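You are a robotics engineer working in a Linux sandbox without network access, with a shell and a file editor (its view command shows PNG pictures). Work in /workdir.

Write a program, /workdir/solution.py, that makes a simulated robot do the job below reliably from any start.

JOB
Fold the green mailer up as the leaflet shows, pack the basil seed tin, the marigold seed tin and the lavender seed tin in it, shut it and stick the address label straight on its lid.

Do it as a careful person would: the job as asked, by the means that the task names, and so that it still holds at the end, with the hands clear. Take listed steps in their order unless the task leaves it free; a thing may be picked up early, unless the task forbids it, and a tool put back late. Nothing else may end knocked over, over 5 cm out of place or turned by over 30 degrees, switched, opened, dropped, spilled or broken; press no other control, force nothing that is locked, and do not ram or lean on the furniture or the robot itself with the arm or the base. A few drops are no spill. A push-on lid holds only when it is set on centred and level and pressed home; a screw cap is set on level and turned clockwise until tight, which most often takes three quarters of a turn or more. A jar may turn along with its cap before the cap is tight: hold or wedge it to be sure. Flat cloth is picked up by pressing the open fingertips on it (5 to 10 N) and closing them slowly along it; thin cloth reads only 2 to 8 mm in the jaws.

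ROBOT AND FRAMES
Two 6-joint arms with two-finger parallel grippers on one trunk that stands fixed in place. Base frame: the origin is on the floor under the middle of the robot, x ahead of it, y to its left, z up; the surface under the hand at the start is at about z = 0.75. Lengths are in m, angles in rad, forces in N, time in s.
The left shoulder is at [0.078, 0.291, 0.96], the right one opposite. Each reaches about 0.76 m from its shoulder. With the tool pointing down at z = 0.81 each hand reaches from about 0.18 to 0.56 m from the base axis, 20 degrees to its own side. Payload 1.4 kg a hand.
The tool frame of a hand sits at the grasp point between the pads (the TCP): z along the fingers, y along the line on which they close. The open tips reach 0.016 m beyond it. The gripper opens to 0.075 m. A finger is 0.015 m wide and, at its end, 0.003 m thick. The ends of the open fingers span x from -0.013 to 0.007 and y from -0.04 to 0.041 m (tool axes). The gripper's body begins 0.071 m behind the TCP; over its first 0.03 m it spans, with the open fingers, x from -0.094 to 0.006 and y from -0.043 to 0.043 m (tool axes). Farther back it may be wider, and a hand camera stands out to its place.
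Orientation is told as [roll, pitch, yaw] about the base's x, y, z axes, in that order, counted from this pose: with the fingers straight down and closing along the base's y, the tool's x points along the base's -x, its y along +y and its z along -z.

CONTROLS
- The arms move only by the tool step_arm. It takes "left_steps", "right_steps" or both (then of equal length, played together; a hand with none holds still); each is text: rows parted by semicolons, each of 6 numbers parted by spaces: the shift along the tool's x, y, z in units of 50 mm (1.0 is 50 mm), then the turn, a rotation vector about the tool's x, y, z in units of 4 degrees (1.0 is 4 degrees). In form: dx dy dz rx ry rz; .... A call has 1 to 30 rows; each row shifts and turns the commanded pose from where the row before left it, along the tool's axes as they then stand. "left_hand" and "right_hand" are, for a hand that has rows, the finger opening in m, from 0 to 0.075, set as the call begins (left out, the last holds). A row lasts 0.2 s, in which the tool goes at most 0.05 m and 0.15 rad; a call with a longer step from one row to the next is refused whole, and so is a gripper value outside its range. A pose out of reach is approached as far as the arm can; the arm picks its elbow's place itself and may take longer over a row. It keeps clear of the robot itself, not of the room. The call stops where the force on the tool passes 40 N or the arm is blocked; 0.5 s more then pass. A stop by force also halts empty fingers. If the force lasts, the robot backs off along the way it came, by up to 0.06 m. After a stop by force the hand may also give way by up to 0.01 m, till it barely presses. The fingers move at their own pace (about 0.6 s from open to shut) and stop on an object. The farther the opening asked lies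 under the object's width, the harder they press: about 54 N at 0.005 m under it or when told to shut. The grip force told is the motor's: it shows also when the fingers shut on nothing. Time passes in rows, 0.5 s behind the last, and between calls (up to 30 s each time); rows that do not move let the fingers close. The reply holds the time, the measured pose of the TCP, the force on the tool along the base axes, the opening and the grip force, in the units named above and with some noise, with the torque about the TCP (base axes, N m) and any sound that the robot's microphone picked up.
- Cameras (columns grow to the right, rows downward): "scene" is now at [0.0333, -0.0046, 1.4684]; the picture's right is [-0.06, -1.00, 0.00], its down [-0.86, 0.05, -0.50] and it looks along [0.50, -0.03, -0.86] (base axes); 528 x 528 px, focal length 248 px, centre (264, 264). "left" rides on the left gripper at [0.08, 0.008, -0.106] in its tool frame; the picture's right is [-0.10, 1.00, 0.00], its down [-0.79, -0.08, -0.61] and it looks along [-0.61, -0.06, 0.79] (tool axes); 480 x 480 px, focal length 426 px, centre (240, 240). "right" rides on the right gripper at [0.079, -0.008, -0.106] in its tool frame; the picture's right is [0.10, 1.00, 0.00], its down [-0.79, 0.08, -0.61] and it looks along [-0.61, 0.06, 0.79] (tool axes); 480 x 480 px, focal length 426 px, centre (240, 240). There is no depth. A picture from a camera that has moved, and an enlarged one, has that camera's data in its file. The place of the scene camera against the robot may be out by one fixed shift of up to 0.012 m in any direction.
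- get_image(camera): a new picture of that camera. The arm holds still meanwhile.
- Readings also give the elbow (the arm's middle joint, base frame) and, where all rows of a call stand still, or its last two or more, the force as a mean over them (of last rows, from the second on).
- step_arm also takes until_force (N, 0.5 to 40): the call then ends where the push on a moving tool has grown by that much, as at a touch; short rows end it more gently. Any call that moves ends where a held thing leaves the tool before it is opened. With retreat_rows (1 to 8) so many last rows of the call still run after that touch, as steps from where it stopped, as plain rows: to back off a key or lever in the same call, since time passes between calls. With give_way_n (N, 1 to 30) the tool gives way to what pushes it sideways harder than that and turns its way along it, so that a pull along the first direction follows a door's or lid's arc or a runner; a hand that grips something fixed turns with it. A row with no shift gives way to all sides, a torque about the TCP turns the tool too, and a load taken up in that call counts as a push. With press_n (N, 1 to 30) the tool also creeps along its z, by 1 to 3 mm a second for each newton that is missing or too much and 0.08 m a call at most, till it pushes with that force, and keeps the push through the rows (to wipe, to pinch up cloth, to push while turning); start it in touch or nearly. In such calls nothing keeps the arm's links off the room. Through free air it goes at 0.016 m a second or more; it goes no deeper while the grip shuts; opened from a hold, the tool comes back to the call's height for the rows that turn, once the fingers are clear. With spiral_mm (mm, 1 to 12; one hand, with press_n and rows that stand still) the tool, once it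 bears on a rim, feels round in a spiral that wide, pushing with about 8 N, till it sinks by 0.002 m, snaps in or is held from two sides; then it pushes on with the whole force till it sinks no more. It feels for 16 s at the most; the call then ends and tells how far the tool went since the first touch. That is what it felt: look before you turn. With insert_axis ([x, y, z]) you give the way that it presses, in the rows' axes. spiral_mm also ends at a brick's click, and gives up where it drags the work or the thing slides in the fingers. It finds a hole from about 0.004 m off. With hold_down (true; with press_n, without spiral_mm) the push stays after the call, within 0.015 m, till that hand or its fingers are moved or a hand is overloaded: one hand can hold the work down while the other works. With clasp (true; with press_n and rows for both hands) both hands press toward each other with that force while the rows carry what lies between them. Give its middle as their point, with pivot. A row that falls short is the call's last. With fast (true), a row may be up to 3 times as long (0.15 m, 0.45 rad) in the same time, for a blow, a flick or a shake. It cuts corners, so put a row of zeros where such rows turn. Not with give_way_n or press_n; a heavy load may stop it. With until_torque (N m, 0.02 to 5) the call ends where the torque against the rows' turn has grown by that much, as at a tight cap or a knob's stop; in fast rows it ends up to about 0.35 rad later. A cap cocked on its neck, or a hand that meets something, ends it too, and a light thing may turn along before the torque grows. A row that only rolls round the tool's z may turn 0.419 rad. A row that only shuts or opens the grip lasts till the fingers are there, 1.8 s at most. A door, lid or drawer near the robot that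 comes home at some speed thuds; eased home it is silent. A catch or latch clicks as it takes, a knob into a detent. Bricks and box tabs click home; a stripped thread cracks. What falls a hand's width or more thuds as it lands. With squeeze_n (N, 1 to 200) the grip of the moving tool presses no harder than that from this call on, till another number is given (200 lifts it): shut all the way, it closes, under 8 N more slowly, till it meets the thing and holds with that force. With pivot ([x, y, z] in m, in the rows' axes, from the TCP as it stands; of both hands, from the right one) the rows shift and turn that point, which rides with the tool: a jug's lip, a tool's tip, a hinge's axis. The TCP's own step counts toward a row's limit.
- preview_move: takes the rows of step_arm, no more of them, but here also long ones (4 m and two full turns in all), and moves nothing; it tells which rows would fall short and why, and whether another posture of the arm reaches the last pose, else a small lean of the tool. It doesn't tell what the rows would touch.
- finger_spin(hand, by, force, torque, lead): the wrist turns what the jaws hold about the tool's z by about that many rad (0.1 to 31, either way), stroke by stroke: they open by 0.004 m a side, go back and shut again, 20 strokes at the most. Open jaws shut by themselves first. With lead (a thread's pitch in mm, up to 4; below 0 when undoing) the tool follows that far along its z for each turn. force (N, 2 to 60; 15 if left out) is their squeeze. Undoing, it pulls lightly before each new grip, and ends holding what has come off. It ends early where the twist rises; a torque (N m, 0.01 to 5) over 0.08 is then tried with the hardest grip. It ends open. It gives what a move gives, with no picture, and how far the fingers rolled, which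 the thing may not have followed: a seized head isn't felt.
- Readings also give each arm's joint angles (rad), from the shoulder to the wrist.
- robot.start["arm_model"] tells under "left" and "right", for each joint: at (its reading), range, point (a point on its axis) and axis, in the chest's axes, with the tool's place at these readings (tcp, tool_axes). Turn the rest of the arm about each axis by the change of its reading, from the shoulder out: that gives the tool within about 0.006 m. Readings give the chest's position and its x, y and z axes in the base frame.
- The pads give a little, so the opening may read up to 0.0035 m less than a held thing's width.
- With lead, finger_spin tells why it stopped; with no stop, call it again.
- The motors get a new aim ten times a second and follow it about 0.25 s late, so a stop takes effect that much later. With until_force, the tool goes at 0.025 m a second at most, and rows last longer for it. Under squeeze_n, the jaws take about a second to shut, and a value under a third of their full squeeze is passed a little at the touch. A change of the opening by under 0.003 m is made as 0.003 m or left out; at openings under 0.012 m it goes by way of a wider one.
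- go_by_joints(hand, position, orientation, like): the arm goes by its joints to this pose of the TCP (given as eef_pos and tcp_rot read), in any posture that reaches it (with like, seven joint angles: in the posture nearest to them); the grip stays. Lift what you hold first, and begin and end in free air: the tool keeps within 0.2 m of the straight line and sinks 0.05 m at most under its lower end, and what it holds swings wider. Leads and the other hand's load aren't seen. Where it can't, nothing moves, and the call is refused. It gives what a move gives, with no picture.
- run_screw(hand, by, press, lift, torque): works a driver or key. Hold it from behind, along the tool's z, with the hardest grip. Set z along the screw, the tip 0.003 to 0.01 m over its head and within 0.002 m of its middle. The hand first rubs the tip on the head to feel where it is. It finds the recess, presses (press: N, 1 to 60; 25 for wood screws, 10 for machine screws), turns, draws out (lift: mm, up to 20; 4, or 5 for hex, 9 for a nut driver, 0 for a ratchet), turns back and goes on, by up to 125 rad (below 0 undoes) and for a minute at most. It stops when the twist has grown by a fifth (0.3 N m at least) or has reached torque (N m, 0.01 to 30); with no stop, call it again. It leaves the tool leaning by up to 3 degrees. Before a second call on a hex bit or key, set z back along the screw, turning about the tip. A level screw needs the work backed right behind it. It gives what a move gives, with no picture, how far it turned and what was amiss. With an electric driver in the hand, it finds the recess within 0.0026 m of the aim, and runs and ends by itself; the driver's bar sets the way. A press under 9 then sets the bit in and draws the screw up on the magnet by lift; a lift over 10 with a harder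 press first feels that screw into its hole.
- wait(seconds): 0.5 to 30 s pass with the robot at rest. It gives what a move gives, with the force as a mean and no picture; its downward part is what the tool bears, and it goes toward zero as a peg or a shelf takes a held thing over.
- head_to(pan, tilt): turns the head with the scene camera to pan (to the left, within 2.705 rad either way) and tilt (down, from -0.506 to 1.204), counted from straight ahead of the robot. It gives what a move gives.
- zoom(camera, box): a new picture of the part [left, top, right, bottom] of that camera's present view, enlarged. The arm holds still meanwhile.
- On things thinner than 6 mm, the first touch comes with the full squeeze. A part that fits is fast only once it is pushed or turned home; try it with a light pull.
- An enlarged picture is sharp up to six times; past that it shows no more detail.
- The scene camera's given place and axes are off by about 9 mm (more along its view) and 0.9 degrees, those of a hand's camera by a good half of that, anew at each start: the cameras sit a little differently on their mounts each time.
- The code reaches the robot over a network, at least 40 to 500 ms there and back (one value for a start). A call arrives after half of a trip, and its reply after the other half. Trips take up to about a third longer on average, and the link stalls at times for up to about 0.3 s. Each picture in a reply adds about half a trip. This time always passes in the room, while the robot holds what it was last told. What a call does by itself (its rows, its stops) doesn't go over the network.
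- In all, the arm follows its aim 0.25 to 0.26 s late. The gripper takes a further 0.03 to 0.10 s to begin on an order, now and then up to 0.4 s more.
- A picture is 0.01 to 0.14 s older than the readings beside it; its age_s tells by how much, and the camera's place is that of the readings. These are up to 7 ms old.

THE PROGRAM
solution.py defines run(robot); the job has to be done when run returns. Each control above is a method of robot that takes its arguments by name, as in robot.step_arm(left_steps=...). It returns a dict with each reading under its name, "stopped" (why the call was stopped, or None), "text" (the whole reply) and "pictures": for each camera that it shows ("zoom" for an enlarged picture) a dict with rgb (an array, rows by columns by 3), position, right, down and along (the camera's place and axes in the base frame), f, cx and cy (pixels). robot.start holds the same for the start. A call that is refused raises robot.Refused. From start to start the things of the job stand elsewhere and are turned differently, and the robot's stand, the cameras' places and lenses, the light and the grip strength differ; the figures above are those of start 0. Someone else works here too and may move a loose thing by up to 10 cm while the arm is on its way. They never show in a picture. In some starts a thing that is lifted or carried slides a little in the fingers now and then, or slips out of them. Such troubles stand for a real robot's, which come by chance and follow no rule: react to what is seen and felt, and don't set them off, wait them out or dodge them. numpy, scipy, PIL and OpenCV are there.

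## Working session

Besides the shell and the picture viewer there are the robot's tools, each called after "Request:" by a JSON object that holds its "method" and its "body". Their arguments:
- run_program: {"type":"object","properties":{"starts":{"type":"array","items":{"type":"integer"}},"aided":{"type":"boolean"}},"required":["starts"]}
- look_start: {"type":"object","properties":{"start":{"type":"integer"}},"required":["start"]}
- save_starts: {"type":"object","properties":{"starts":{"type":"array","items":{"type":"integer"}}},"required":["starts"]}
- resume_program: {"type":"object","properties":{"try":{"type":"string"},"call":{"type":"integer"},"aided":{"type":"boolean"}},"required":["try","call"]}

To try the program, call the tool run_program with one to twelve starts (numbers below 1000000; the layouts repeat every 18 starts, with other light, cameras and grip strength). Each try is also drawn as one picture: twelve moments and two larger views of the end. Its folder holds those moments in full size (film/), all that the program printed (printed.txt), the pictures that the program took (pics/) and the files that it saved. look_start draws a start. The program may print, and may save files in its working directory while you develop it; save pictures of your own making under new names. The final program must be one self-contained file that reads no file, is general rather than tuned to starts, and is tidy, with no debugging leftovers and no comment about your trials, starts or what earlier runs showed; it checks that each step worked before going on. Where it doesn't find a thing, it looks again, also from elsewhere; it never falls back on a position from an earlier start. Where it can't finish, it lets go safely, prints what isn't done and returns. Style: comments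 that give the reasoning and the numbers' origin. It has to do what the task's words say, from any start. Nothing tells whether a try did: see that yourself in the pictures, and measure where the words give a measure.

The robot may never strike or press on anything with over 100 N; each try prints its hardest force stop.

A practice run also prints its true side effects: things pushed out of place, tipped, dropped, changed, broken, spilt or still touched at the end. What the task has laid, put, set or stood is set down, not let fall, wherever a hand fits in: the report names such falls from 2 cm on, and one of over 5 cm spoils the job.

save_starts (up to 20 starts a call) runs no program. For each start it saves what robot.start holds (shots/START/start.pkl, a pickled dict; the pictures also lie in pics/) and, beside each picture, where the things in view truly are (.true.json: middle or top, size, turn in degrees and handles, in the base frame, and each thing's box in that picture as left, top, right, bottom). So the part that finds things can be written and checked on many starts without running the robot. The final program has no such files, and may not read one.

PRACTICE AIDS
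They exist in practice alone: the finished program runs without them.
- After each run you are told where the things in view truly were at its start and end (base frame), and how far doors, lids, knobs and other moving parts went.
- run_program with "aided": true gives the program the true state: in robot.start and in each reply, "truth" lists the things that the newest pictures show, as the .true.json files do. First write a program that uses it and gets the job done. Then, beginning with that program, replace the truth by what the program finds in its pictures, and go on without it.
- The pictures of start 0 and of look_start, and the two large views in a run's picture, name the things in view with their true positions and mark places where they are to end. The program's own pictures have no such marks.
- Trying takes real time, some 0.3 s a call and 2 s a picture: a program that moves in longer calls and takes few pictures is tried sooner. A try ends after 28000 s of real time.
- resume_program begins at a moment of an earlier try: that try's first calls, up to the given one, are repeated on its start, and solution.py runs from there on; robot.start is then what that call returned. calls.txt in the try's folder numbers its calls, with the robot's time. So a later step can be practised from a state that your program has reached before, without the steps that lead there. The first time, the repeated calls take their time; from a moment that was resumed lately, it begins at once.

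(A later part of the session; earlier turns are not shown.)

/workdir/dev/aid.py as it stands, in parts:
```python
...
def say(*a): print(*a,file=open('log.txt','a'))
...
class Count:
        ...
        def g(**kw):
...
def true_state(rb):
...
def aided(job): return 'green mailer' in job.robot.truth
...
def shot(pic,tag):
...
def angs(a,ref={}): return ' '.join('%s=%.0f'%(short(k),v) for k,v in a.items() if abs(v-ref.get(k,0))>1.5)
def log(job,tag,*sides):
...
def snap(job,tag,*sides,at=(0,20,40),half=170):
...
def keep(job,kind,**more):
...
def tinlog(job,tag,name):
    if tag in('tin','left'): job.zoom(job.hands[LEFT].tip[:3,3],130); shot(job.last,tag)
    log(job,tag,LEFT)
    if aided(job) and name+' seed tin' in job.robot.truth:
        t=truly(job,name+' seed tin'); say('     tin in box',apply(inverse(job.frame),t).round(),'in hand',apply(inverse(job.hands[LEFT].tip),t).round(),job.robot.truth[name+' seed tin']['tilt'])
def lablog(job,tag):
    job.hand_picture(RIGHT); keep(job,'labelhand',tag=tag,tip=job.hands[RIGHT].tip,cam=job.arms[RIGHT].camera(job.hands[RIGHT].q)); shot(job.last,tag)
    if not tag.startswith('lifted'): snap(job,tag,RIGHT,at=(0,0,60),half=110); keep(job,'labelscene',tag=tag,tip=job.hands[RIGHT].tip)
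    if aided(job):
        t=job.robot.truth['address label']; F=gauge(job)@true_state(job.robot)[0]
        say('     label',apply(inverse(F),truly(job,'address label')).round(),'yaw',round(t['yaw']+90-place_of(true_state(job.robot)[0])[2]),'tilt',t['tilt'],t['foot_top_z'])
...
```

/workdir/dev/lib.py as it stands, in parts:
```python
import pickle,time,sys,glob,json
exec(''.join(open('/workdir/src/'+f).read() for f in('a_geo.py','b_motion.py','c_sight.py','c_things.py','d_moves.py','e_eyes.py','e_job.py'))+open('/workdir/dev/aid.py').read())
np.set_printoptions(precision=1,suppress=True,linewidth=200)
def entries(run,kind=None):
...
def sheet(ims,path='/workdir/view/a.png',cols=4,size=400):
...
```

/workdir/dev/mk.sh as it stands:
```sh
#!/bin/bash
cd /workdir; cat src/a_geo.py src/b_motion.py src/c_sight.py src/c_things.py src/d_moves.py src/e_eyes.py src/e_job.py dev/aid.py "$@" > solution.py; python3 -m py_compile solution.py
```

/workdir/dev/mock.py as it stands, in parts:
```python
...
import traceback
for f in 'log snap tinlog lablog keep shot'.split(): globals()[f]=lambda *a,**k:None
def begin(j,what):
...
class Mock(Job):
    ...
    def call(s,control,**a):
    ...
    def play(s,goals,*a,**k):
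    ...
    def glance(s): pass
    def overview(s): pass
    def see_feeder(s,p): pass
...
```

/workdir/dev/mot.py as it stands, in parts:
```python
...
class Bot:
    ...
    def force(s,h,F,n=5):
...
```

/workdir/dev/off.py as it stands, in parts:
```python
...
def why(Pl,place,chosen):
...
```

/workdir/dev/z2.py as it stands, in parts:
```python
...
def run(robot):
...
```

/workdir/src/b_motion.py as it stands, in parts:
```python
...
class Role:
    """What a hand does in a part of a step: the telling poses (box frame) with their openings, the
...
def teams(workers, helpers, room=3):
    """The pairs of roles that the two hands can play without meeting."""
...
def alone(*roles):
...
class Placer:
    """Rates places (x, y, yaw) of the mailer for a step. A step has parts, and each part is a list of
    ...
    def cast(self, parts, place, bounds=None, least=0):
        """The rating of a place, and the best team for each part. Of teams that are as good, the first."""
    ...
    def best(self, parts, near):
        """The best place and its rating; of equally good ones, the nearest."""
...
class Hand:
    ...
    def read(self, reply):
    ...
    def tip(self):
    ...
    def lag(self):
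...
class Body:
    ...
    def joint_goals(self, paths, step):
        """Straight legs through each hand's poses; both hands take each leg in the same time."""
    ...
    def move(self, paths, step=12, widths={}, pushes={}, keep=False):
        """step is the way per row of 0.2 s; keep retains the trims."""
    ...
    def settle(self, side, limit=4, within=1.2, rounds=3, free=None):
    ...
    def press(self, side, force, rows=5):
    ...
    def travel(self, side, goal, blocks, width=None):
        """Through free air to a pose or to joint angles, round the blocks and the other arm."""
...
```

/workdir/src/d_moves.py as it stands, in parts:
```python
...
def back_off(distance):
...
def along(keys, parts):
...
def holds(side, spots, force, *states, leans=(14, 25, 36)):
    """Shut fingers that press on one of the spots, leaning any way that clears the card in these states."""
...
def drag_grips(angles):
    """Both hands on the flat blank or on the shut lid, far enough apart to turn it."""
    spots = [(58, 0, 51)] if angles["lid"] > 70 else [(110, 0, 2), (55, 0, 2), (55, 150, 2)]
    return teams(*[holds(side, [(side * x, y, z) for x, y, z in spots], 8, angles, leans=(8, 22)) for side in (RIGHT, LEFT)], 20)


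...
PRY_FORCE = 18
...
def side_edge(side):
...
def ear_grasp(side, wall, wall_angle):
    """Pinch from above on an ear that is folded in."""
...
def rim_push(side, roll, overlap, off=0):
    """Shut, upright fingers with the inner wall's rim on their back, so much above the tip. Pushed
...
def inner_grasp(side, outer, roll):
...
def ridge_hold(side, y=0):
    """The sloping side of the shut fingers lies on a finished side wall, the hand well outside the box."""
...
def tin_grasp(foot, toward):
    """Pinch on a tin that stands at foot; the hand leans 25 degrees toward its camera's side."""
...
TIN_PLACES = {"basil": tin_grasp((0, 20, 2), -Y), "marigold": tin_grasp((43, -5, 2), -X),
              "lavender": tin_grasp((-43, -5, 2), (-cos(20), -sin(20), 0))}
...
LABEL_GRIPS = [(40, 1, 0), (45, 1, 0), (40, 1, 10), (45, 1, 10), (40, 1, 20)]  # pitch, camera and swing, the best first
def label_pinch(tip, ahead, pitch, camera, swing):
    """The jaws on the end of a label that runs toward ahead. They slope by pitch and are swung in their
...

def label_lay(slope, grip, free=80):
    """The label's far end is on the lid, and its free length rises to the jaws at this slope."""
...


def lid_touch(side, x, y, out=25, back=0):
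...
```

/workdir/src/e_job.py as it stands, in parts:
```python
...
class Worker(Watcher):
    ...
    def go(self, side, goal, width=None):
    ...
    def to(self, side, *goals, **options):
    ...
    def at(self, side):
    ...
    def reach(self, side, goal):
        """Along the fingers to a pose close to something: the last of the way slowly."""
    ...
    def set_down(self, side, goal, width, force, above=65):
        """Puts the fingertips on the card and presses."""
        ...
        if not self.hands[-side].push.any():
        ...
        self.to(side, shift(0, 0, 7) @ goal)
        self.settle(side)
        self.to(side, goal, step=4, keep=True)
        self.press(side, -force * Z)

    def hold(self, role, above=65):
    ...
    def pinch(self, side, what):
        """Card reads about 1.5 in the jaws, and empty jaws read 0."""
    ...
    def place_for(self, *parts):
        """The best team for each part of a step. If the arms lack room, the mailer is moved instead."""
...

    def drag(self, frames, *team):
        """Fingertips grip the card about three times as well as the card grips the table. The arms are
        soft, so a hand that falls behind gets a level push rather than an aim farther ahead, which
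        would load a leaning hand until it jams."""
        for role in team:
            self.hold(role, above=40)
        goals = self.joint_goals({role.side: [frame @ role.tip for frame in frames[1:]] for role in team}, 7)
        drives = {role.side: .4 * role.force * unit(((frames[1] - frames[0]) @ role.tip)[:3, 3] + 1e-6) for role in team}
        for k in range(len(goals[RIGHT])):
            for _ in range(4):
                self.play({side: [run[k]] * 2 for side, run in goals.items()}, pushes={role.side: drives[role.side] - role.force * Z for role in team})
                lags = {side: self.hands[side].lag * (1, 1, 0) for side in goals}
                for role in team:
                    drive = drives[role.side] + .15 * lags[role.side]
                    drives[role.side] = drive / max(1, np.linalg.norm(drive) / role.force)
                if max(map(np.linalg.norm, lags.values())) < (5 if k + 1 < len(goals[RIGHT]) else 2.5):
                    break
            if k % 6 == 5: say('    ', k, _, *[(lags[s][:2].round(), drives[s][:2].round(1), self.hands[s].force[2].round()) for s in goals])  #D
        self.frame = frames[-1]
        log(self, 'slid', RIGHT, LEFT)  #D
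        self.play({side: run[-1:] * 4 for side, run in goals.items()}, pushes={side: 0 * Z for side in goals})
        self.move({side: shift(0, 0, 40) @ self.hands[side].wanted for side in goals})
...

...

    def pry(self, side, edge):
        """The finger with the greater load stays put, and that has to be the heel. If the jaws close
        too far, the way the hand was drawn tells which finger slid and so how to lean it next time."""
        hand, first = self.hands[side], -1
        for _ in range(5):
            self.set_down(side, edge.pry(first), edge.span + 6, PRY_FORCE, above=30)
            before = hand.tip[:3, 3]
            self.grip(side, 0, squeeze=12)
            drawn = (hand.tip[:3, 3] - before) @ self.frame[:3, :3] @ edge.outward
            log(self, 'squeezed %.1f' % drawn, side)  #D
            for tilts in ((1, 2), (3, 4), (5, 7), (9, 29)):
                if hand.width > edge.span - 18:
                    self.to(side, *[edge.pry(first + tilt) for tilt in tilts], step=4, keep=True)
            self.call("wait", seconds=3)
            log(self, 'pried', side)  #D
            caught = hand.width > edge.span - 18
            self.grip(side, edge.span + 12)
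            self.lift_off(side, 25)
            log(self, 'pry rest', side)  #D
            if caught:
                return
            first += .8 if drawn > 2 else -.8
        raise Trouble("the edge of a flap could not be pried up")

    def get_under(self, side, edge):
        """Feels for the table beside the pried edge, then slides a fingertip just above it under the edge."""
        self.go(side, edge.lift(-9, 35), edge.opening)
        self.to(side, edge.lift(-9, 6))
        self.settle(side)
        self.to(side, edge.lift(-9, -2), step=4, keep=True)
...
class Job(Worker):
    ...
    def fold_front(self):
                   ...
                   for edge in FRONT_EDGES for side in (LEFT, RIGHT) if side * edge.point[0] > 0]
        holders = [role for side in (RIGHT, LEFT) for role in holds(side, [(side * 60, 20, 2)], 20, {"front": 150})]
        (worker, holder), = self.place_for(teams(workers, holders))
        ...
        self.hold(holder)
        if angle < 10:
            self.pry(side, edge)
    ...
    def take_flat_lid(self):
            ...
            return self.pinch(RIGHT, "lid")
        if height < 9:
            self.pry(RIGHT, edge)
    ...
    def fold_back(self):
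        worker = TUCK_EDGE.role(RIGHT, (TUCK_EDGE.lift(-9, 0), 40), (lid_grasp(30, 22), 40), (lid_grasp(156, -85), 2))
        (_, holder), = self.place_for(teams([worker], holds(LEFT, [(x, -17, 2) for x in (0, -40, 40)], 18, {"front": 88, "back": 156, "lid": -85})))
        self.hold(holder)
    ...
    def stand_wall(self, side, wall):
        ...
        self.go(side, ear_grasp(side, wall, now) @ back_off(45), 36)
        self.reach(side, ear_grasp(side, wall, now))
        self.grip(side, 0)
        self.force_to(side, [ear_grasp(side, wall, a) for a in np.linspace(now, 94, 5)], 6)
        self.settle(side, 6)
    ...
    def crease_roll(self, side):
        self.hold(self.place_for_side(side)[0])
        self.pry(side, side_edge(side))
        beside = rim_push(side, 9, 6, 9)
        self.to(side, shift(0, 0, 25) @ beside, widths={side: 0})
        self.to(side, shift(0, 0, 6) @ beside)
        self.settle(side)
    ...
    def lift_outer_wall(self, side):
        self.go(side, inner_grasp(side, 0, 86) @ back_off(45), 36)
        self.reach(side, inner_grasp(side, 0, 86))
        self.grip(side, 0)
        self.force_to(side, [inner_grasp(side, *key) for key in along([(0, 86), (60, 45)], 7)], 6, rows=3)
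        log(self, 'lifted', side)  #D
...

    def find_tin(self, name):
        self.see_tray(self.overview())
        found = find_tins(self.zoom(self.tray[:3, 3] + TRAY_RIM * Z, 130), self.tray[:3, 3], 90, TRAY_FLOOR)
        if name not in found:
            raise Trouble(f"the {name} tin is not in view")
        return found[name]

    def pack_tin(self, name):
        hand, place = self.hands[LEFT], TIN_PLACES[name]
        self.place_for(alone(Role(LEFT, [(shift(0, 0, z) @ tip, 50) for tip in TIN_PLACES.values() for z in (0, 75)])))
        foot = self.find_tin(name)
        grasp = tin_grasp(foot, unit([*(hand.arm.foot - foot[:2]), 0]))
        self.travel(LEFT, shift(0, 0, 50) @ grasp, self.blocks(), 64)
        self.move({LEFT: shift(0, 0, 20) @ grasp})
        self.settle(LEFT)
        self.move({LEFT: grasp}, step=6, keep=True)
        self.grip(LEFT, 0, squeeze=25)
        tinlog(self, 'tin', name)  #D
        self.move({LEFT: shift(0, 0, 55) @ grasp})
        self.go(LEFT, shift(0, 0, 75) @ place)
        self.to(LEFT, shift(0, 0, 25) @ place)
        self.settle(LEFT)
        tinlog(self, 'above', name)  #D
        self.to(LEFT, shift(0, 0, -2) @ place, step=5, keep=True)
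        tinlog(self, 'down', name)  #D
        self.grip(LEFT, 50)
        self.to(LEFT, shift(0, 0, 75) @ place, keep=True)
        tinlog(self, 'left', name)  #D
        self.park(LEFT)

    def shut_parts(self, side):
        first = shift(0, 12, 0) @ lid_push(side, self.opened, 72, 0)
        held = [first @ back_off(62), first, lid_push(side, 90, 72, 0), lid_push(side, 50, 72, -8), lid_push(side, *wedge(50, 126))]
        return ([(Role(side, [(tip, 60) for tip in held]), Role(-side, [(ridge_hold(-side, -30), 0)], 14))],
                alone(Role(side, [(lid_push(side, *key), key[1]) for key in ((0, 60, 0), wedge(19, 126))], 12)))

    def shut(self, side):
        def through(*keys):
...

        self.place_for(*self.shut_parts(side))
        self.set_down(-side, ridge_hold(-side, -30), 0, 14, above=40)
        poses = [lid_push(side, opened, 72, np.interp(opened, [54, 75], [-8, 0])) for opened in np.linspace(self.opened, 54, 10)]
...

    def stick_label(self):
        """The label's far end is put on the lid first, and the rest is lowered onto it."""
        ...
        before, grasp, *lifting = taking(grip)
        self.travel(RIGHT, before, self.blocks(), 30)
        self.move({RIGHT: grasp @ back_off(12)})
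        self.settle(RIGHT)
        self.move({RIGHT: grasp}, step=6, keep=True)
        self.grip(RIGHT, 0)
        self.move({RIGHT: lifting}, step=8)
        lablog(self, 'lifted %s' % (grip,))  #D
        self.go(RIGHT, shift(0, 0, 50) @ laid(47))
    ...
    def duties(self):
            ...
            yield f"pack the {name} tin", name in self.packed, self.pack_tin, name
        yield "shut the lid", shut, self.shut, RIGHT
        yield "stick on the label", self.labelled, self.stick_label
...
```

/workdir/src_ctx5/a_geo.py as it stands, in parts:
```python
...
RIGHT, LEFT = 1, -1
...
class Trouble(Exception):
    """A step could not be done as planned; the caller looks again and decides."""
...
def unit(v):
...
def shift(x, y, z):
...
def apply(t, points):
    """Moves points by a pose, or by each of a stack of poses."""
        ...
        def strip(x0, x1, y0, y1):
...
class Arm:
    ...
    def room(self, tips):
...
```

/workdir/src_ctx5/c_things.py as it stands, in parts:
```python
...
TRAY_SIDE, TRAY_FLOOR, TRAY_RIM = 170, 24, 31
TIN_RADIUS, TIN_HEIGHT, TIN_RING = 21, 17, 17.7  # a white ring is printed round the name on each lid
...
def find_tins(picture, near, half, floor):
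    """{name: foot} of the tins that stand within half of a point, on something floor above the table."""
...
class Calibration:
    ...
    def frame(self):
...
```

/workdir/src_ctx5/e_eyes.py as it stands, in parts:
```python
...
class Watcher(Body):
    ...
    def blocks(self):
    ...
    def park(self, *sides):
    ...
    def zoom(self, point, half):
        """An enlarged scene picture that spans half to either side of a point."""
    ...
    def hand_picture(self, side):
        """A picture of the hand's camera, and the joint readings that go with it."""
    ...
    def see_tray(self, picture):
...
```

```bash
cd /workdir; python3 - <<'E'
p='src/d_moves.py'; s=open(p).read()
s=s.replace("""    spots = [(58, 0, 51)] if angles["lid"] > 70 else [(110, 0, 2), (55, 0, 2), (55, 150, 2)]
    return teams(*[holds(side, [(side * x, y, z) for x, y, z in spots], 8, angles, leans=(8, 22)) for side in (RIGHT, LEFT)], 20)
""","""    spots, angles = ([(58, 0, 51)], {}) if angles["lid"] > 70 else ([(110, 0, 2), (55, 0, 2), (55, 150, 2)], angles)
    return teams(*[holds(side, [(side * x, y, z) for x, y, z in spots], 8, angles, leans=(8, 22)) for side in (RIGHT, LEFT)], 20)
""")
open(p,'w').write(s)
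E
cat > /tmp/t1.py <<'E'
import sys; ks=list(map(int,sys.argv[1:])); sys.argv=sys.argv[:1]; __name__='x'
exec(open('/workdir/dev/mock.py').read())
class Got(Exception): pass
for k in ks:
    j=Mock(k); a=j.angles
    for n in a: a[n]=90
    a['lid']=-40
    P=Placer(j.arms,j.things.values(),j.edge,a)
    def spy(*parts): raise Got(parts)
    j.place_for=spy
    try: j.stick_label()
    except Got as g: lab=g.args[0]
    o=str(k)
    for parts in (lab,(*j.shut_parts(1),*lab),(*j.shut_parts(-1),*lab)):
        goal,b=P.best(parts,np.array([400,-100,0.])); o+=' | %s %.2f %s'%(goal.round().astype(int),b,why(P,goal,P.cast(parts,goal)[1]).split(',')[0] if 0<b<.9 else '')
    print(o,flush=True)
E
(python3 /tmp/t1.py 0 1 2 3 4 5 6 7 8 > /tmp/o1.txt &); python3 /tmp/t1.py 9 10 11 12 13 14 15 16 17; sleep 3; cat /tmp/o1.txt
```

```text
9 | [424 -80  28] 1.00  | [ 400 -100    0] 0.00  | [392  14  34] 0.89 2r2 fore-plate 0.89
10 | [417 -82  16] 1.00  | [ 403 -102    4] 0.14 2r1 fore-plate 0.14 | [398 -34  22] 1.00 
11 | [447 -28  14] 1.00  | [404 -44  14] 0.39 2r2 q3=2.9 0.39 | [405 -40  28] 1.00 
12 | [453 -60  20] 1.00  | [425 -92   8] 0.25 2r2 fore-plate 0.25 | [425 -24  24] 1.00 
13 | [437 -70  20] 1.00  | [ 400 -100    0] 0.00  | [419 -50  28] 1.00 
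14 | [437 -70  20] 1.00  | [ 400 -100    0] 0.00  | [428 -18  24] 1.00 
15 | [447 -40  22] 1.00  | [423 -76  10] 0.28 2r2 q6=1.9 0.28 | [428 -34  34] 1.00 
16 | [451 -60  20] 1.00  | [423 -80   8] 0.25 0r0 q4=1.5 0.25 | [428 -28  24] 1.00 
17 | [433 -76  22] 1.00  | [ 400 -100    0] 0.00  | [442 -24  28] 0.68 l edge 0.68
0 | [451 -60  20] 1.00  | [423 -80   8] 0.25 0r0 q4=1.5 0.25 | [432 -32  26] 1.00 
1 | [436 -70  20] 1.00  | [ 400 -100    0] 0.00  | [417 -56  28] 1.00 
2 | [445 -56  16] 1.00  | [ 400 -100    0] 0.00  | [426 -24  24] 1.00 
3 | [449 -40  22] 1.00  | [416 -92  16] 0.28 2r2 fore-plate 0.28 | [425 -12  28] 1.00 
4 | [451 -60  18] 1.00  | [423 -80   8] 0.25 0r0 q4=1.5 0.25 | [428 -64  34] 1.00 
5 | [436 -70  20] 1.00  | [ 400 -100    0] 0.00  | [417 -54  28] 1.00 
6 | [444 -54  16] 1.00  | [ 400 -100    0] 0.00  | [425 -24  24] 1.00 
7 | [449 -40  22] 1.00  | [416 -92  16] 0.28 2r2 fore-plate 0.28 | [425 -12  28] 1.00 
8 | [451 -56  18] 1.00  | [ 400 -100    0] 0.00  | [451   8  26] 1.00 
```

```bash
cd /workdir; for d in runs/078_*; do echo $d; grep -h '^squeezed\|^pried\|^pry rest\|^touch\|^under\|^    left\|^    right' $d/log.txt | sed 's/| box.*//; s/rot=. //' | cut -c1-130; done; cat dev/p1.py | head -50
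```

```text
runs/078_start27
    right [  70. -103.    0.] [0.53 0.   1.  ] 20 holder [ 0.12 -0.21 -0.97] [ 0.28  0.94 -0.17]
squeezed -1.3 R p=[ 66 -76   0] lag=[1 0 4] F=[ 0  0 19] w=56.3 |  
pried R p=[ 67 -52   1] lag=[  0 -18  19] F=[ 0  0 12] w=0.0 | front=3 
    right [  70. -103.    0.] [-0.09  0.    1.  ] 20 holder [ 0.21 -0.37 -0.91] [-0.87 -0.5   0.  ]
squeezed -4.6 R p=[ 71 -79  -3] lag=[2 4 4] F=[ 0  1 20] w=54.6 |  
pried R p=[ 71 -73  11] lag=[2 2 8] F=[ 1 -3 16] w=45.8 | front=31 
pry rest R p=[ 72 -71  41] lag=[1 0 2] F=[ 0  0 -1] w=73.7 | front=10 
touch z=1.2 R p=[ 75 -96   6] lag=[ 1  3 -1] F=[ 0 -3 10] w=39.7 |  
under R p=[ 76 -89   6] lag=[0 8 3] F=[ 1 -5 13] w=39.9 |  
runs/078_start35
    right [  40. -103.    0.] [0.29 0.   1.  ] 30 holder [ 0.29  0.51 -0.81] [ 0.42 -0.83 -0.37]
squeezed -2.0 R p=[ 41 -73  -1] lag=[-5 -2  4] F=[-1 -1 23] w=60.3 |  
pried R p=[ 38 -53   1] lag=[ -2 -17  18] F=[ 1  1 14] w=0.0 | front=6 
pry rest R p=[ 33 -75  41] lag=[3 5 4] F=[-1  2  0] w=73.8 |  
squeezed -1.1 R p=[ 41 -74  -2] lag=[-4 -1  4] F=[ 0 -2 22] w=63.0 |  
pried R p=[ 40 -72  12] lag=[-3  1  7] F=[ 1 -4 19] w=45.6 | front=37 
pry rest R p=[ 37 -75  39] lag=[0 4 5] F=[ 1 -1  0] w=73.5 | front=13 
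touch z=-1.0 R p=[ 36 -97   8] lag=[-2  2  1] F=[1 1 1] w=39.6 |  
under R p=[ 35 -86  10] lag=[-1  3  1] F=[ 1 -5  8] w=39.6 |  
runs/078_start36
    right [  40. -103.    0.] [0.09 0.   1.  ] 20 holder [ 0.42 -0.   -0.91] [-0. -1. -0.]
squeezed -0.4 R p=[ 38 -76  -1] lag=[-1  0  3] F=[ 0 -1 23] w=56.3 |  
pried R p=[ 34 -49   0] lag=[  2 -22  18] F=[ 1  0 14] w=0.0 | front=10 
pry rest R p=[ 35 -76  42] lag=[1 5 2] F=[ 1  0 -1] w=74.2 |  
squeezed -0.5 R p=[ 38 -77  -1] lag=[-1  2  3] F=[-1 -1 23] w=61.1 |  
pried R p=[ 37 -74  12] lag=[0 2 7] F=[-2 -2 19] w=45.4 | front=40 
pry rest R p=[ 35 -74  41] lag=[2 3 2] F=[ 0  1 -1] w=74.2 | front=18 
touch z=1.8 R p=[ 36 -94   7] lag=[-2  1 -2] F=[1 1 4] w=40.3 |  
under R p=[ 33 -80   9] lag=[1 0 1] F=[0 0 1] w=40.3 |  
runs/078_start40
    right [  70. -103.    0.] [-0.09  0.    1.  ] 20 holder [ 0.24 -0.   -0.97] [-0. -1. -0.]
squeezed -1.7 R p=[ 71 -79  -2] lag=[2 3 4] F=[ 1  0 21] w=53.5 |  
pried R p=[ 74 -54   0] lag=[ -1 -17  19] F=[ 0  0 11] w=0.0 | front=4 
pry rest R p=[ 76 -74  44] lag=[-3  3  0] F=[ 1  1 -2] w=73.5 | front=6 
squeezed -0.6 R p=[ 73 -78  -2] lag=[0 2 3] F=[ 2  0 19] w=52.6 |  
pried R p=[ 74 -71  11] lag=[0 0 7] F=[ 1 -2 16] w=45.8 | front=36 
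pry rest R p=[ 71 -76  42] lag=[2 4 2] F=[1 0 0] w=73.8 | front=12 
touch z=2.2 R p=[ 73 -94   7] lag=[ 3  0 -2] F=[-1 -4 13] w=39.8 |  
under R p=[ 73 -89   7] lag=[3 8 2] F=[ 1 -7 13] w=40.0 |  
def edges():
    o=[]
    for x in(-72,-35,35,72):
        for c in(1,-1):
            for l in(5,14,28): o.append(('front',Edge((x,-103,0),-Y,62,c*X,l),'x%d c%d l%d'%(x,c,l)))
    for c in(1,-1):
        for l in(5,14,28):
            o.append(('tuck',Edge((0,253.3,0),Y,62,c*X,l),'c%d l%d'%(c,l)))
            for s in(1,-1): o.append((('inner',s),Edge((s*188.5,-22,0),s*X,46,c*Y,l),'c%d l%d'%(c,l)))
    return o
def reachable(j):
    P=Placer(j.arms,[*ROBOT,*j.things.values()],j.edge,0); o=[]
    for n,e,t in edges():
        for s in(1,-1):
            r=P.rate(place_of(j.frame),[{s:(T,68)} for T in(e.pry(0),e.pry(14),shift(0,0,30)@e.pry(0))],np.zeros((1,3)))
            if r>.45: o.append((n,s,e,t))
    rng=np.random.default_rng(0); rng.shuffle(o:=np.array(o,object)); o=list(o); o.sort(key=lambda a:sum(b[0]==a[0] for b in o[:0])); 
    pick=[]
    for k in range(3):
        for n in('front','tuck',('inner',1),('inner',-1)):
            c=[a for a in o if a[0]==n]
            if len(c)>k: pick.append(c[k])
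    return pick
def tilt_of(j,s,e):
    y=(inverse(j.frame)@j.hands[s].tip)[:3,1]; y=y*np.sign(y@e.outward); y0=e.pry(0)[:3,1]; y0=y0*np.sign(y0@e.outward)
    return np.degrees(y[2]-y0[2])
def attempt(j,n,s,e,force,squeeze,first):
    h=j.hands[s]; j.frame=j.G@true_state(j.robot)[0]; a0=true_state(j.robot)[1][n]
    j.to(s,shift(0,0,7)@e.pry(first),widths={s:e.span+6}); j.settle(s); j.to(s,e.pry(first),step=4,keep=True); j.press(s,-force*Z)
    p0=apply(inverse(j.frame),h.tip[:3,3]); o='  F%d S%d f%d a0=%.1f at %.0f z%.0f t%.1f |'%(force,squeeze,first,a0,(p0-e.pry(first)[:3,3])@e.outward,p0[2],tilt_of(j,s,e))
    j.grip(s,0,squeeze=squeeze)
    for t in[first]+list(range(first+1,5))+[6,8,11]:
        if t!=first: j.to(s,e.pry(t),step=4,keep=True)
        o+=' %d:%.1f/%.0f/%.1f'%(t,tilt_of(j,s,e),h.width,true_state(j.robot)[1][n])
        if h.width<e.span-25 or true_state(j.robot)[1][n]>6: break
    j.grip(s,e.span+10); j.lift_off(s,15); say(o)
def run(robot):
    j=quick(robot,Exp); j.look()
    for n,s,e,t in reachable(j)[:6]:
        say(short(n),NAME[s],t); j.go(s,shift(0,0,30)@e.pry(0),e.span+6)
        for v in((25,9,-2),(15,6,-1),(15,9,-1),(20,14,-1)):
            try: attempt(j,n,s,e,*v)
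            except Trouble as t: say('  ',v,t); j.grip(s,e.span+10); j.lift_off(s,15)
        j.lift_off(s,40); j.park(s)
```

```bash
cd /workdir; for d in runs/078_start27 runs/078_start40; do echo $d; awk '/^squeezed/{exit} {print}' $d/log.txt | grep -v 'SAVED\|\[m\|glance\|=====\|^from' | sed 's/array//g; s/np.float64//g; s/  */ /g' | cut -c1-200; done
```

```text
runs/078_start27
look | | box [0 0] -0 tilt 0
place [ 294. -101. 19.] 0.00 [ 340. -102. 40.] 1.00
 5 3 (([-8., -5.]), ([-5.3, -4.4]), (12.0)) (([-2., -1.]), ([0.5, 1.2]), (7.0))
 11 3 (([-8., -3.]), ([-4. , -3.8]), (9.0)) (([ 1., -2.]), ([0.5, 1.6]), (5.0))
slid R p=[104 -1 -1] lag=[0 0 4] rot=1 F=[-1 6 10] w=0.0 L p=[-52 144 0] lag=[0 1 3] rot=1 F=[ 4 -1 7] w=0.0 | | box [-27 -16] -15 tilt 0
look | | box [-27 -16] -15 tilt 0
place [310. -92. 25.] 0.00 [340. -92. 40.] 1.00
 5 3 (([-13., 5.]), ([ 1.3, -0.9]), (0.0)) (([ 1., -4.]), ([-0. , 2.7]), (7.0))
 11 3 (([11., 7.]), ([-0.9, -2.2]), (5.0)) (([-0., 0.]), ([0.6, 0.8]), (8.0))
slid R p=[103 -13 1] lag=[ 1 13 2] rot=3 F=[0 2 5] w=0.0 L p=[-52 145 0] lag=[0 0 3] rot=0 F=[4 0 8] w=0.0 | | box [-27 -16] -13 tilt 0
look | | box [-26 -14] -12 tilt 0
place [313. -82. 28.] 0.00 [340. -92. 40.] 1.00
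 5 0 (([5., 1.]), ([-5. , -3.5]), (10.0)) (([-1., 2.]), ([1.4, 0. ]), (8.0))
 11 2 (([0., 0.]), ([-4.6, -4.1]), (9.0)) (([-0., -1.]), ([-0.1, 2.6]), (7.0))
slid R p=[104 -1 -1] lag=[0 0 4] rot=1 F=[0 6 9] w=0.0 L p=[-53 145 0] lag=[ 0 -1 3] rot=1 F=[ 3 -1 7] w=0.0 | | box [-24 -9] -12 tilt 0
look | | box [-24 -9] -12 tilt 0
place [318. -79. 28.] 0.09 [340. -92. 40.] 1.00
 5 1 (([2., 2.]), ([4.1, 0.8]), (6.0)) (([ 0., -1.]), ([-0.9, 1.9]), (9.0))
 11 3 (([-5., -2.]), ([ 1.1, -1.2]), (10.0)) (([0., 0.]), ([-0.9, 0.8]), (6.0))
slid R p=[105 5 0] lag=[-1 -5 3] rot=1 F=[-3 1 10] w=0.0 L p=[-52 144 0] lag=[0 0 3] rot=1 F=[1 2 6] w=0.0 | | box [-16 -4] -6 tilt 0
look | | box [-16 -4] -6 tilt 0
place [327. -82. 34.] 0.30
 right [ 70. -103. 0.] [0.53 0. 1. ] 20 holder [ 0.12 -0.21 -0.97] [ 0.28 0.94 -0.17]
runs/078_start40
look | | box [0 0] 0 tilt 0
place [ 336. -225. -21.] 0.00 [ 354. -224. 30.] 1.00
 5 0 (([-1., -1.]), ([3.7, 2.8]), (8.0)) (([-2., -1.]), ([-3.6, -0.4]), (8.0))
 11 0 (([-1., 1.]), ([3.1, 2.9]), (8.0)) (([-0., -0.]), ([-3.8, -0.4]), (7.0))
 17 0 (([-1., 2.]), ([2.7, 3.4]), (9.0)) (([-1., -1.]), ([-3.4, -0.9]), (9.0))
 23 1 (([-1., -0.]), ([1.5, 3.6]), (8.0)) (([ 2., -1.]), ([-3. , -2.9]), (7.0))
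slid R p=[ 49 150 -1] lag=[ 0 -1 3] rot=0 F=[ 2 -3 8] w=0.0 L p=[-107 -5 -1] lag=[2 1 4] rot=1 F=[-3 2 7] w=0.0 | | box [-3 -9] -13 tilt 0
look | | box [-3 -9] -13 tilt 0
place [ 345. -226. 17.] 0.09 [ 354. -224. 30.] 1.00
 5 0 (([0., 1.]), ([2.2, 3.7]), (8.0)) (([-0., 0.]), ([-2. , -2.6]), (8.0))
 11 0 (([-1., -1.]), ([1.4, 3.9]), (6.0)) (([-0., -0.]), ([-2.7, -2.7]), (8.0))
slid R p=[ 48 151 0] lag=[ 0 -1 3] rot=1 F=[ 2 -4 6] w=0.0 L p=[-110 -5 -1] lag=[0 0 4] rot=0 F=[-3 3 8] w=0.0 | | box [3 0] -2 tilt 0
look | | box [3 0] -2 tilt 0
place [ 355. -227. 28.] 0.88
 right [ 70. -103. 0.] [-0.09 0. 1. ] 20 holder [ 0.24 -0. -0.97] [-0. -1. -0.]
```

```bash
cd /workdir; cat > /tmp/t2.py <<'E'
exec(open('/workdir/dev/lib.py').read())
E=entries('078_start27'); print([e['kind'] for e in E])
sheet([e['data']['rgb']*1.3 for e in E[:8]],cols=4,size=380)
E
python3 /tmp/t2.py
```

```text
['look', 'glance', 'look', 'glance', 'look', 'glance', 'look', 'glance', 'look', 'glance', 'look', 'glance', 'look', 'glance', 'look', 'glance', 'look', 'glance']
```

View /workdir/view/a.png

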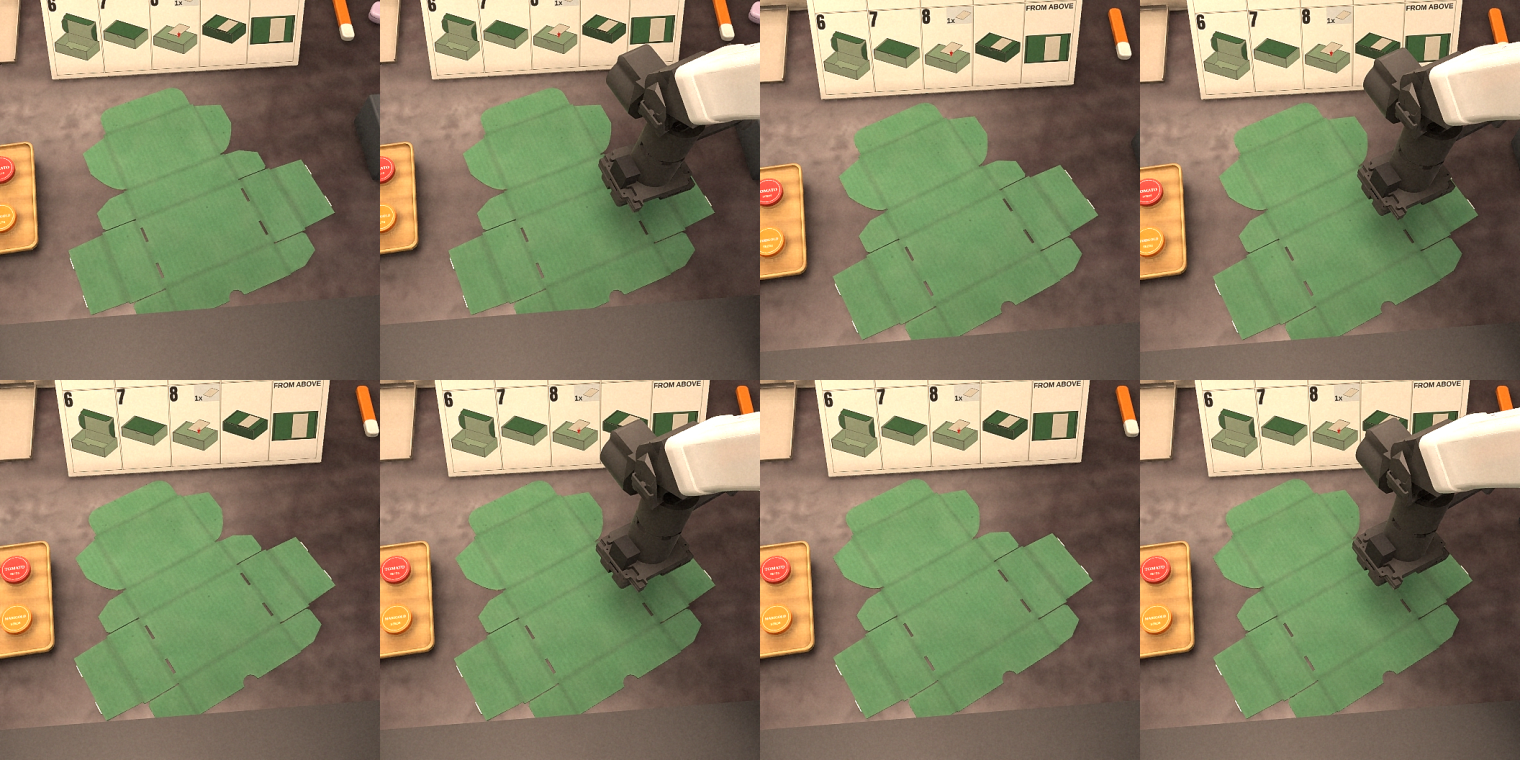

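```bash
cd /workdir; grep -n -A7 '^squeezed -1.3' runs/078_start27/log.txt | cut -c1-330; grep -n '' runs/078_start27/calls.txt | awk -F: '$1>=232 && $1<=232' | cut -c1-200; grep -c . runs/078_start27/calls.txt; head -3 runs/078_start27/calls.txt | cut -c1-200
```

```text
45:squeezed -1.3 R p=[ 66 -76   0] lag=[1 0 4] rot=0 F=[ 0  0 19] w=56.3 |  | box [0 0] 0 tilt 0
46-pried R p=[ 67 -52   1] lag=[  0 -18  19] rot=4 F=[ 0  0 12] w=0.0 | front=3 | box [-1  1] 0 tilt 0
47-   SAYS 243 stopped in row 1 (left hand): the force on the tool passed its limit at 40 N (the readings are from after the stop); the commanded pose is now the measured one
48-TROUBLE a move was stopped: stopped in row 1 (left hand): the force on the tool passed its limit at 40 N (the readings are from after the stop); the commanded pose is now the measured one R p=[ 67 -81  22] lag=[0 0 0] rot=0 F=[ 2 -1  7] w=73.9 L p=[-60  14   2] lag=[0 0 0] rot=0 F=[0 0 0] w=0.0 |  | box [0 1] 0 tilt 0
49-look | front=2 | box [-3  3] 1 tilt 0
50-   [m0 #6]
51-look | front=2 | box [0 0] 0 tilt 0
52-===== fold up the front wall
232:232 454.9 s step_arm
393
1 3.3 s step_arm
2 7.0 s step_arm
3 8.3 s head_to
```

```bash
cd /workdir; grep -h '^set' runs/078_*/log.txt | cut -c1-220; sed -n 236,246p runs/078_start27/calls.txt; cat runs/078_start27/printed.txt | head -5 | cut -c1-250
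```

```text
set R p=[77  0 29] lag=[-1 -2 -1] rot=1 F=[ 0 -1  5] w=39.7 L p=[-59  24  -5] lag=[ 4 -1  7] rot=0 F=[ 1  0 23] w=0.0 | front=147 Rfe=-21 Lfe=-21 | box [-1  1] 1 tilt 0
set R p=[32 -2 34] lag=[ 2 -2 -2] rot=1 F=[0 0 6] w=39.3 L p=[-63  16  -8] lag=[ 1  9 12] rot=3 F=[-1  1 24] w=0.0 | front=145 Rfe=-16 Lfe=-16 | box [0 1] 0 tilt 0
set R p=[35 -1 29] lag=[-1 -1 -1] rot=0 F=[ 2 -3  7] w=40.3 L p=[-62  26  -4] lag=[2 0 6] rot=1 F=[-2  0 24] w=0.0 | front=146 Rfe=-19 Lfe=-19 | box [1 0] 0 tilt 0
set R p=[77  1 30] lag=[-2 -3 -2] rot=1 F=[ 1 -1  4] w=39.7 L p=[-67  27  -7] lag=[ 7 -1  9] rot=2 F=[-2  0 24] w=0.0 | front=146 Rfe=-19 Lfe=-19 | box [1 2] 1 tilt 0
236 460.3 s step_arm
237 467.1 s step_arm
238 468.5 s step_arm
239 469.9 s step_arm
240 471.5 s step_arm
241 475.5 s step_arm
242 479.2 s wait
243 480.2 s step_arm
244 481.8 s step_arm
245 483.6 s step_arm
246 485.1 s step_arm
While trying to fold up the front wall: a move was stopped: stopped in row 1 (left hand): the force on the tool passed its limit at 40 N (the readings are from after the stop); the commanded pose is now the measured one
Traceback (most recent call last):
```

```bash
cd /workdir; cat > /tmp/ed.py <<'E'
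import re
def sub(p,a,b,cnt=1):
    s=open('/workdir/src/'+p).read(); assert s.count(a)>=1,('missing',a[:60]); assert cnt==0 or s.count(a)==cnt,('count',s.count(a),a[:60]); open('/workdir/src/'+p,'w').write(s.replace(a,b))
def method(p,name,new):
    """replace a def (top level or method) by new text"""
    s=open('/workdir/src/'+p).read(); m=re.search(r'^( *)(def|class) %s\b.*?(?=^\n*\1(?:def |class |@)|^\n*[^\s]|\Z)'%name,s,re.S|re.M) if 0 else None
    L=s.split('\n'); i=[k for k,l in enumerate(L) if re.match(r' *(def|class) %s\b'%name,l)]; assert len(i)==1,(name,i); i=i[0]
    ind=len(L[i])-len(L[i].lstrip()); j=i+1
    while j<len(L) and (not L[j].strip() or len(L[j])-len(L[j].lstrip())>ind): j+=1
    while not L[j-1].strip(): j-=1
    new=new.strip('\n')
    if not new:
        while j<len(L) and not L[j].strip(): j+=1
    open('/workdir/src/'+p,'w').write('\n'.join(L[:i]+(new.split('\n') if new else [])+L[j:]))
E
cp /tmp/ed.py dev/ed.py; python3 - <<'E'
exec(open('/workdir/dev/ed.py').read())
J='e_job.py'
method(J,'drag','''
    def drag(self, frames, *team):
        """Pressed fingertips take the card along. They creep on it by about 1 mm a second, so the way is
        made briskly, and the soft arms are helped by a level push as great as the table's friction."""
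        for role in team:
            self.hold(role, above=40)
        goals = self.joint_goals({role.side: [frame @ role.tip for frame in frames[:0:-3][::-1]] for role in team}, 9)
        for first in [*range(0, len(goals[RIGHT]), 4), -1]:
            runs, pushes = {side: run[first:][:4] for side, run in goals.items()}, {}
            for role in team:
                hand = self.hands[role.side]
                ahead = (hand.arm.tip(runs[role.side][-1]) - hand.tip)[:3, 3] * (1, 1, 0)
                pushes[role.side] = role.force * (.5 * ahead / max(np.linalg.norm(ahead), 6) - Z)
            self.play(runs, pushes=pushes)
            say('    ', first, *[(self.hands[s].lag[:2].round(), self.hands[s].force[2].round()) for s in goals])  #D
        self.frame = frames[-1]
        log(self, 'slid', RIGHT, LEFT)  #D
        self.play({side: run[-1:] * 3 for side, run in goals.items()}, pushes={side: 0 * Z for side in goals})
        self.move({side: shift(0, 0, 40) @ self.hands[side].wanted for side in goals})
        self.park(RIGHT, LEFT)
''')
method(J,'pry','''
    def pry(self, side, edge):
        """Lifts the edge twice, for each time leaves more of a bend. The finger with the greater load
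        stays put, and that has to be the heel. If the jaws fall shut, the way the hand was drawn tells
        which finger slid and so how to lean it next time."""
        hand, first, lifted = self.hands[side], -1, 0
        for _ in range(6):
            self.set_down(side, edge.pry(first), edge.span + 6, PRY_FORCE, above=25)
            before = hand.tip[:3, 3]
            self.grip(side, 0, squeeze=12)
            drawn = (hand.tip[:3, 3] - before) @ self.frame[:3, :3] @ edge.outward
            log(self, 'squeezed %.1f' % drawn, side)  #D
            for tilts in ((1, 2), (3, 4), (5, 7), (9, 29)):
                if hand.width > 28:
                    self.to(side, *[edge.pry(first + tilt) for tilt in tilts], step=4, keep=True)
                    say('      ', tilts, '%.1f' % hand.width, aided(self) and angs(true_state(self.robot)[1], LASTA))  #D
            self.call("wait", seconds=3)
            if hand.width > 28:
                lifted += 1
            else:
                first += .8 if drawn > 2 else -.8
            log(self, 'pried', side)  #D
            self.press(side, 0 * Z, rows=3)
            self.to(side, shift(0, 0, 25) @ self.at(side), widths={side: edge.span + 12}, step=4)
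            log(self, 'pry rest', side)  #D
            if lifted == 2:
                return
        raise Trouble("the edge of a flap could not be pried up")
''')
sub(J,'20, {"front": 150})]','16, {"front": 150})]')
sub(J,'if angle < 10:','if angle < 14:')
sub(J,'''for x in (0, -40, 40)], 18, {''','''for x in (0, -40, 40)], 16, {''')
sub(J,'if height < 9:','if height < 12:')
sub(J,'''        self.reach(side, ear_grasp(side, wall, now))
        self.grip(side, 0)
''','''        self.reach(side, ear_grasp(side, wall, now))
        self.pinch(side, "ear")
''')
sub(J,'''        self.reach(side, inner_grasp(side, 0, 86))
        self.grip(side, 0)
''','''        self.reach(side, inner_grasp(side, 0, 86))
        self.pinch(side, "inner wall")
''')
sub(J,'''        self.settle(side)
        self.grip(side, 0)
        snap(self, 'lid',''','''        self.settle(side)
        self.pinch(side, "lid")
        snap(self, 'lid',''')
sub(J,'''        self.pry(side, side_edge(side))
        beside = rim_push(side, 9, 6, 9)
        self.to(side, shift(0, 0, 25) @ beside, widths={side: 0})
''','''        if self.angles["top", side] + self.angles["inner", side] < 15:
            self.pry(side, side_edge(side))
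        beside = rim_push(side, 9, 6, 9)
        self.go(side, shift(0, 0, 35) @ beside, 0)
''')
method(J,'find_tin','''
    def find_tin(self, name):
        self.see_tray(self.overview())
        found = find_tins(self.zoom(self.tray[:3, 3] + TRAY_RIM * Z, 130), self.tray[:3, 3], 90, TRAY_FLOOR)
        if name not in found:
            raise Trouble(f"the {name} tin is not in view")
        return found[name]

    def holds_tin(self):
        return 2 * TIN_RADIUS - 6 < self.hands[LEFT].width < 2 * TIN_RADIUS + 2

    def put_tin(self, place):
        self.move({LEFT: shift(0, 0, 22) @ place})
        self.settle(LEFT)
        self.move({LEFT: shift(0, 0, -2) @ place}, step=5, keep=True)
        self.grip(LEFT, 50)
        self.move({LEFT: shift(0, 0, 70) @ place}, keep=True)
''')
method(J,'pack_tin','''
    def pack_tin(self, name):
        hand, place = self.hands[LEFT], TIN_PLACES[name]
        self.place_for(alone(Role(LEFT, [(shift(0, 0, z) @ tip, 50) for tip in TIN_PLACES.values() for z in (0, 75)])))
        foot = self.find_tin(name)
        grasp = tin_grasp(foot, unit([*(hand.arm.foot - foot[:2]), 0]))
        self.travel(LEFT, shift(0, 0, 50) @ grasp, self.blocks(), 64)
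        tinlog(self, 'over', name)  #D
        self.move({LEFT: shift(0, 0, 20) @ grasp})
        self.settle(LEFT)
        self.move({LEFT: grasp}, step=6, keep=True)
        self.grip(LEFT, 0, squeeze=25)
        tinlog(self, 'tin', name)  #D
        try:
            self.move({LEFT: shift(0, 0, 55) @ grasp})
            if self.holds_tin():
                self.go(LEFT, shift(0, 0, 75) @ place)
                self.glance()
        except Trouble:
            if self.holds_tin():
                self.travel(LEFT, shift(0, 0, 55) @ grasp, self.blocks())
                self.put_tin(grasp)
            raise
        if not self.holds_tin():
            raise Trouble("the tin is not in the jaws")
        tinlog(self, 'above', name)  #D
        self.put_tin(self.frame @ place)
        tinlog(self, 'left', name)  #D
        self.park(LEFT)
''')
sub(J,'''        return ([(Role(side, [(tip, 60) for tip in held]), Role(-side, [(ridge_hold(-side, -30), 0)], 14))],
''','''        holding = ridge_hold(-side, -30)
        return ([(Role(side, [(tip, 60) for tip in held]), Role(-side, [(holding, 0), (shift(0, 0, 8) @ holding @ back_off(70), 0)], 14))],
''')
sub(J,'''        self.place_for(*self.shut_parts(side))
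''','''        # The open mailer is the easier to move, so the place has to suit the label as well.
        self.place_for(*self.shut_parts(side), *self.label_parts())
''')
sub(J,'self.shut, RIGHT','self.shut, LEFT')
s=open('/workdir/src/'+J).read(); i=s.index('    def stick_label'); k=s.index('        self.travel(RIGHT, before, self.blocks(), 30)')
open('/workdir/src/'+J,'w').write(s[:i]+'''    def label_grip(self):
        return max(LABEL_GRIPS, key=lambda grip: min(self.arms[RIGHT].room(label_peel(self.label, grip)), .3))

    def label_parts(self):
        first, last = (label_lay(slope, self.label_grip()) for slope in (45, 3))
        layer = Role(RIGHT, [(first, 2), (last, 2), (last @ back_off(50), 12)])
        return [(layer, Role(LEFT, [(lid_touch(LEFT, 0, 12), 0)], 10))], alone(Role(LEFT, [(lid_touch(LEFT, 0, y), 0) for y in (36, -38)], 8))

    def stick_label(self):
        """The label's far end is put on the lid first, and the rest is lowered onto it."""
        def laid(slope):
            return label_lay(slope, grip)

        self.see_feeder(self.overview())
        self.place_for(*self.label_parts())
        grip = self.label_grip()
        before, grasp, *lifting = label_peel(self.label, grip)
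'''+s[k:])
sub(J,'''        self.travel(RIGHT, before, self.blocks(), 30)
''','''        self.travel(RIGHT, before, self.blocks(), 30)
        lablog(self, 'before')  #D
''')
sub(J,'''        self.grip(RIGHT, 0)
        self.move({RIGHT: lifting}''','''        self.grip(RIGHT, 0)
        log(self, 'label pinched', RIGHT)  #D
        self.move({RIGHT: lifting}''')
sub('d_moves.py','def label_lay(','''def label_peel(label, grip):
    """The way to the free end of the label on its feeder, the grasp, and the way up and back that peels it off."""
    ahead = label[:3, 0]
    grasp = label_pinch(apply(label, (-32, 0, 2)), ahead, *grip)
    return [grasp @ back_off(60)] + [shift(*(up * Z - back * ahead)) @ grasp for back, up in ((0, 0), (4, 20), (22, 50), (35, 110))]


def label_lay(''')
p='/workdir/dev/aid.py'; s=open(p).read()
s=s.replace("""    if tag in('tin','left'): job.zoom(job.hands[LEFT].tip[:3,3],130); shot(job.last,tag)
""","""    if tag in('over','above'): P,q=job.hand_picture(LEFT); keep(job,'tinhand',tag=tag,name=name,tip=job.hands[LEFT].tip,cam=P.place); shot(job.last,tag)
""").replace("if not tag.startswith('lifted'):","if tag[:3] not in('lif','bef'):")
open(p,'w').write(s)
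E
(timeout 550 python3 dev/mock.py 0 9 1 5 > /tmp/m0.txt 2>&1 &) ; timeout 550 python3 dev/mock.py 17 4 3 8; sleep 15; cat /tmp/m0.txt
```

```text
Traceback (most recent call last):
  File "/workdir/dev/mock.py", line 61, in <module>
    try: j.work()
         ~~~~~~^^
  File "<string>", line 2120, in work
  File "<string>", line 1669, in fold_front
  File "<string>", line 1627, in pry
  File "<string>", line 2178, in aided
AttributeError: type object 'R' has no attribute 'truth'Traceback (most recent call last):
  File "/workdir/dev/mock.py", line 61, in <module>
    try: j.work()
         ~~~~~~^^
  File "<string>", line 2120, in work
  File "<string>", line 1669, in fold_front
  File "<string>", line 1627, in pry
  File "<string>", line 2178, in aided
AttributeError: type object 'R' has no attribute 'truth'
```

```bash
cd /workdir; sed -i "s/for f in 'log snap/for f in 'aided log snap/" dev/mock.py; (timeout 550 python3 dev/mock.py 0 9 1 5 > /tmp/m0.txt 2>&1 &) ; timeout 550 python3 dev/mock.py 17 4 3 8 > /tmp/m1.txt 2>&1; sleep 15; cat /tmp/m0.txt /tmp/m1.txt | sed 's/ [CD]\[[^]]*\]//g'
```

```text
0 1350s cpu 36s  frwa bawa bawa rifrea rifrea ribaea lefrea lefrea lebaea lebaea crriinwa crriinwa rorisiwa crleinwa rolesiwa[3 arms] lewi lewi riwi tu pabati pamati palati shli shli stla
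9 1505s cpu 63s  frwa frwa bawa bawa rifrea rifrea[6 r-robot] ribaea ribaea lefrea lefrea lebaea lebaea crriinwa crriinwa rorisiwa crleinwa crleinwa rolesiwa lewi lewi riwi tu pabati pabati pamati[-12 l-robot] palati shli shli stla stla[-1 r-robot]
1 1379s cpu 59s  frwa frwa bawa bawa rifrea rifrea ribaea lefrea lefrea lebaea lebaea crriinwa crriinwa rorisiwa crleinwa rolesiwa lewi riwi tu tu pabati pamati palati shli shli stla
5 1416s cpu 36s  frwa bawa bawa rifrea rifrea ribaea ribaea lefrea lefrea lebaea lebaea crriinwa crriinwa rorisiwa crleinwa crleinwa rolesiwa lewi lewi riwi riwi tu pabati pamati palati shli shli stla
17 1424s cpu 37s  frwa bawa bawa rifrea rifrea ribaea lefrea lefrea lebaea lebaea crriinwa crriinwa rorisiwa crleinwa crleinwa rolesiwa[3 arms] lewi lewi riwi riwi tu tu pabati pabati pamati palati shli shli stla
4 1456s cpu 58s  frwa frwa bawa bawa rifrea rifrea ribaea lefrea lefrea lebaea lebaea crriinwa crriinwa rorisiwa crleinwa crleinwa rolesiwa lewi lewi riwi riwi tu pabati pamati palati shli shli stla
3 1387s cpu 35s  frwa bawa bawa rifrea rifrea ribaea lefrea lefrea lebaea lebaea crriinwa crriinwa rorisiwa crleinwa crleinwa rolesiwa lewi lewi riwi tu pabati pabati pamati palati shli shli stla
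8 1452s cpu 50s  frwa frwa bawa bawa rifrea rifrea ribaea ribaea lefrea lefrea lebaea lebaea crriinwa rorisiwa crleinwa crleinwa rolesiwa lewi lewi riwi riwi tu tu pabati pamati palati shli shli stla
```

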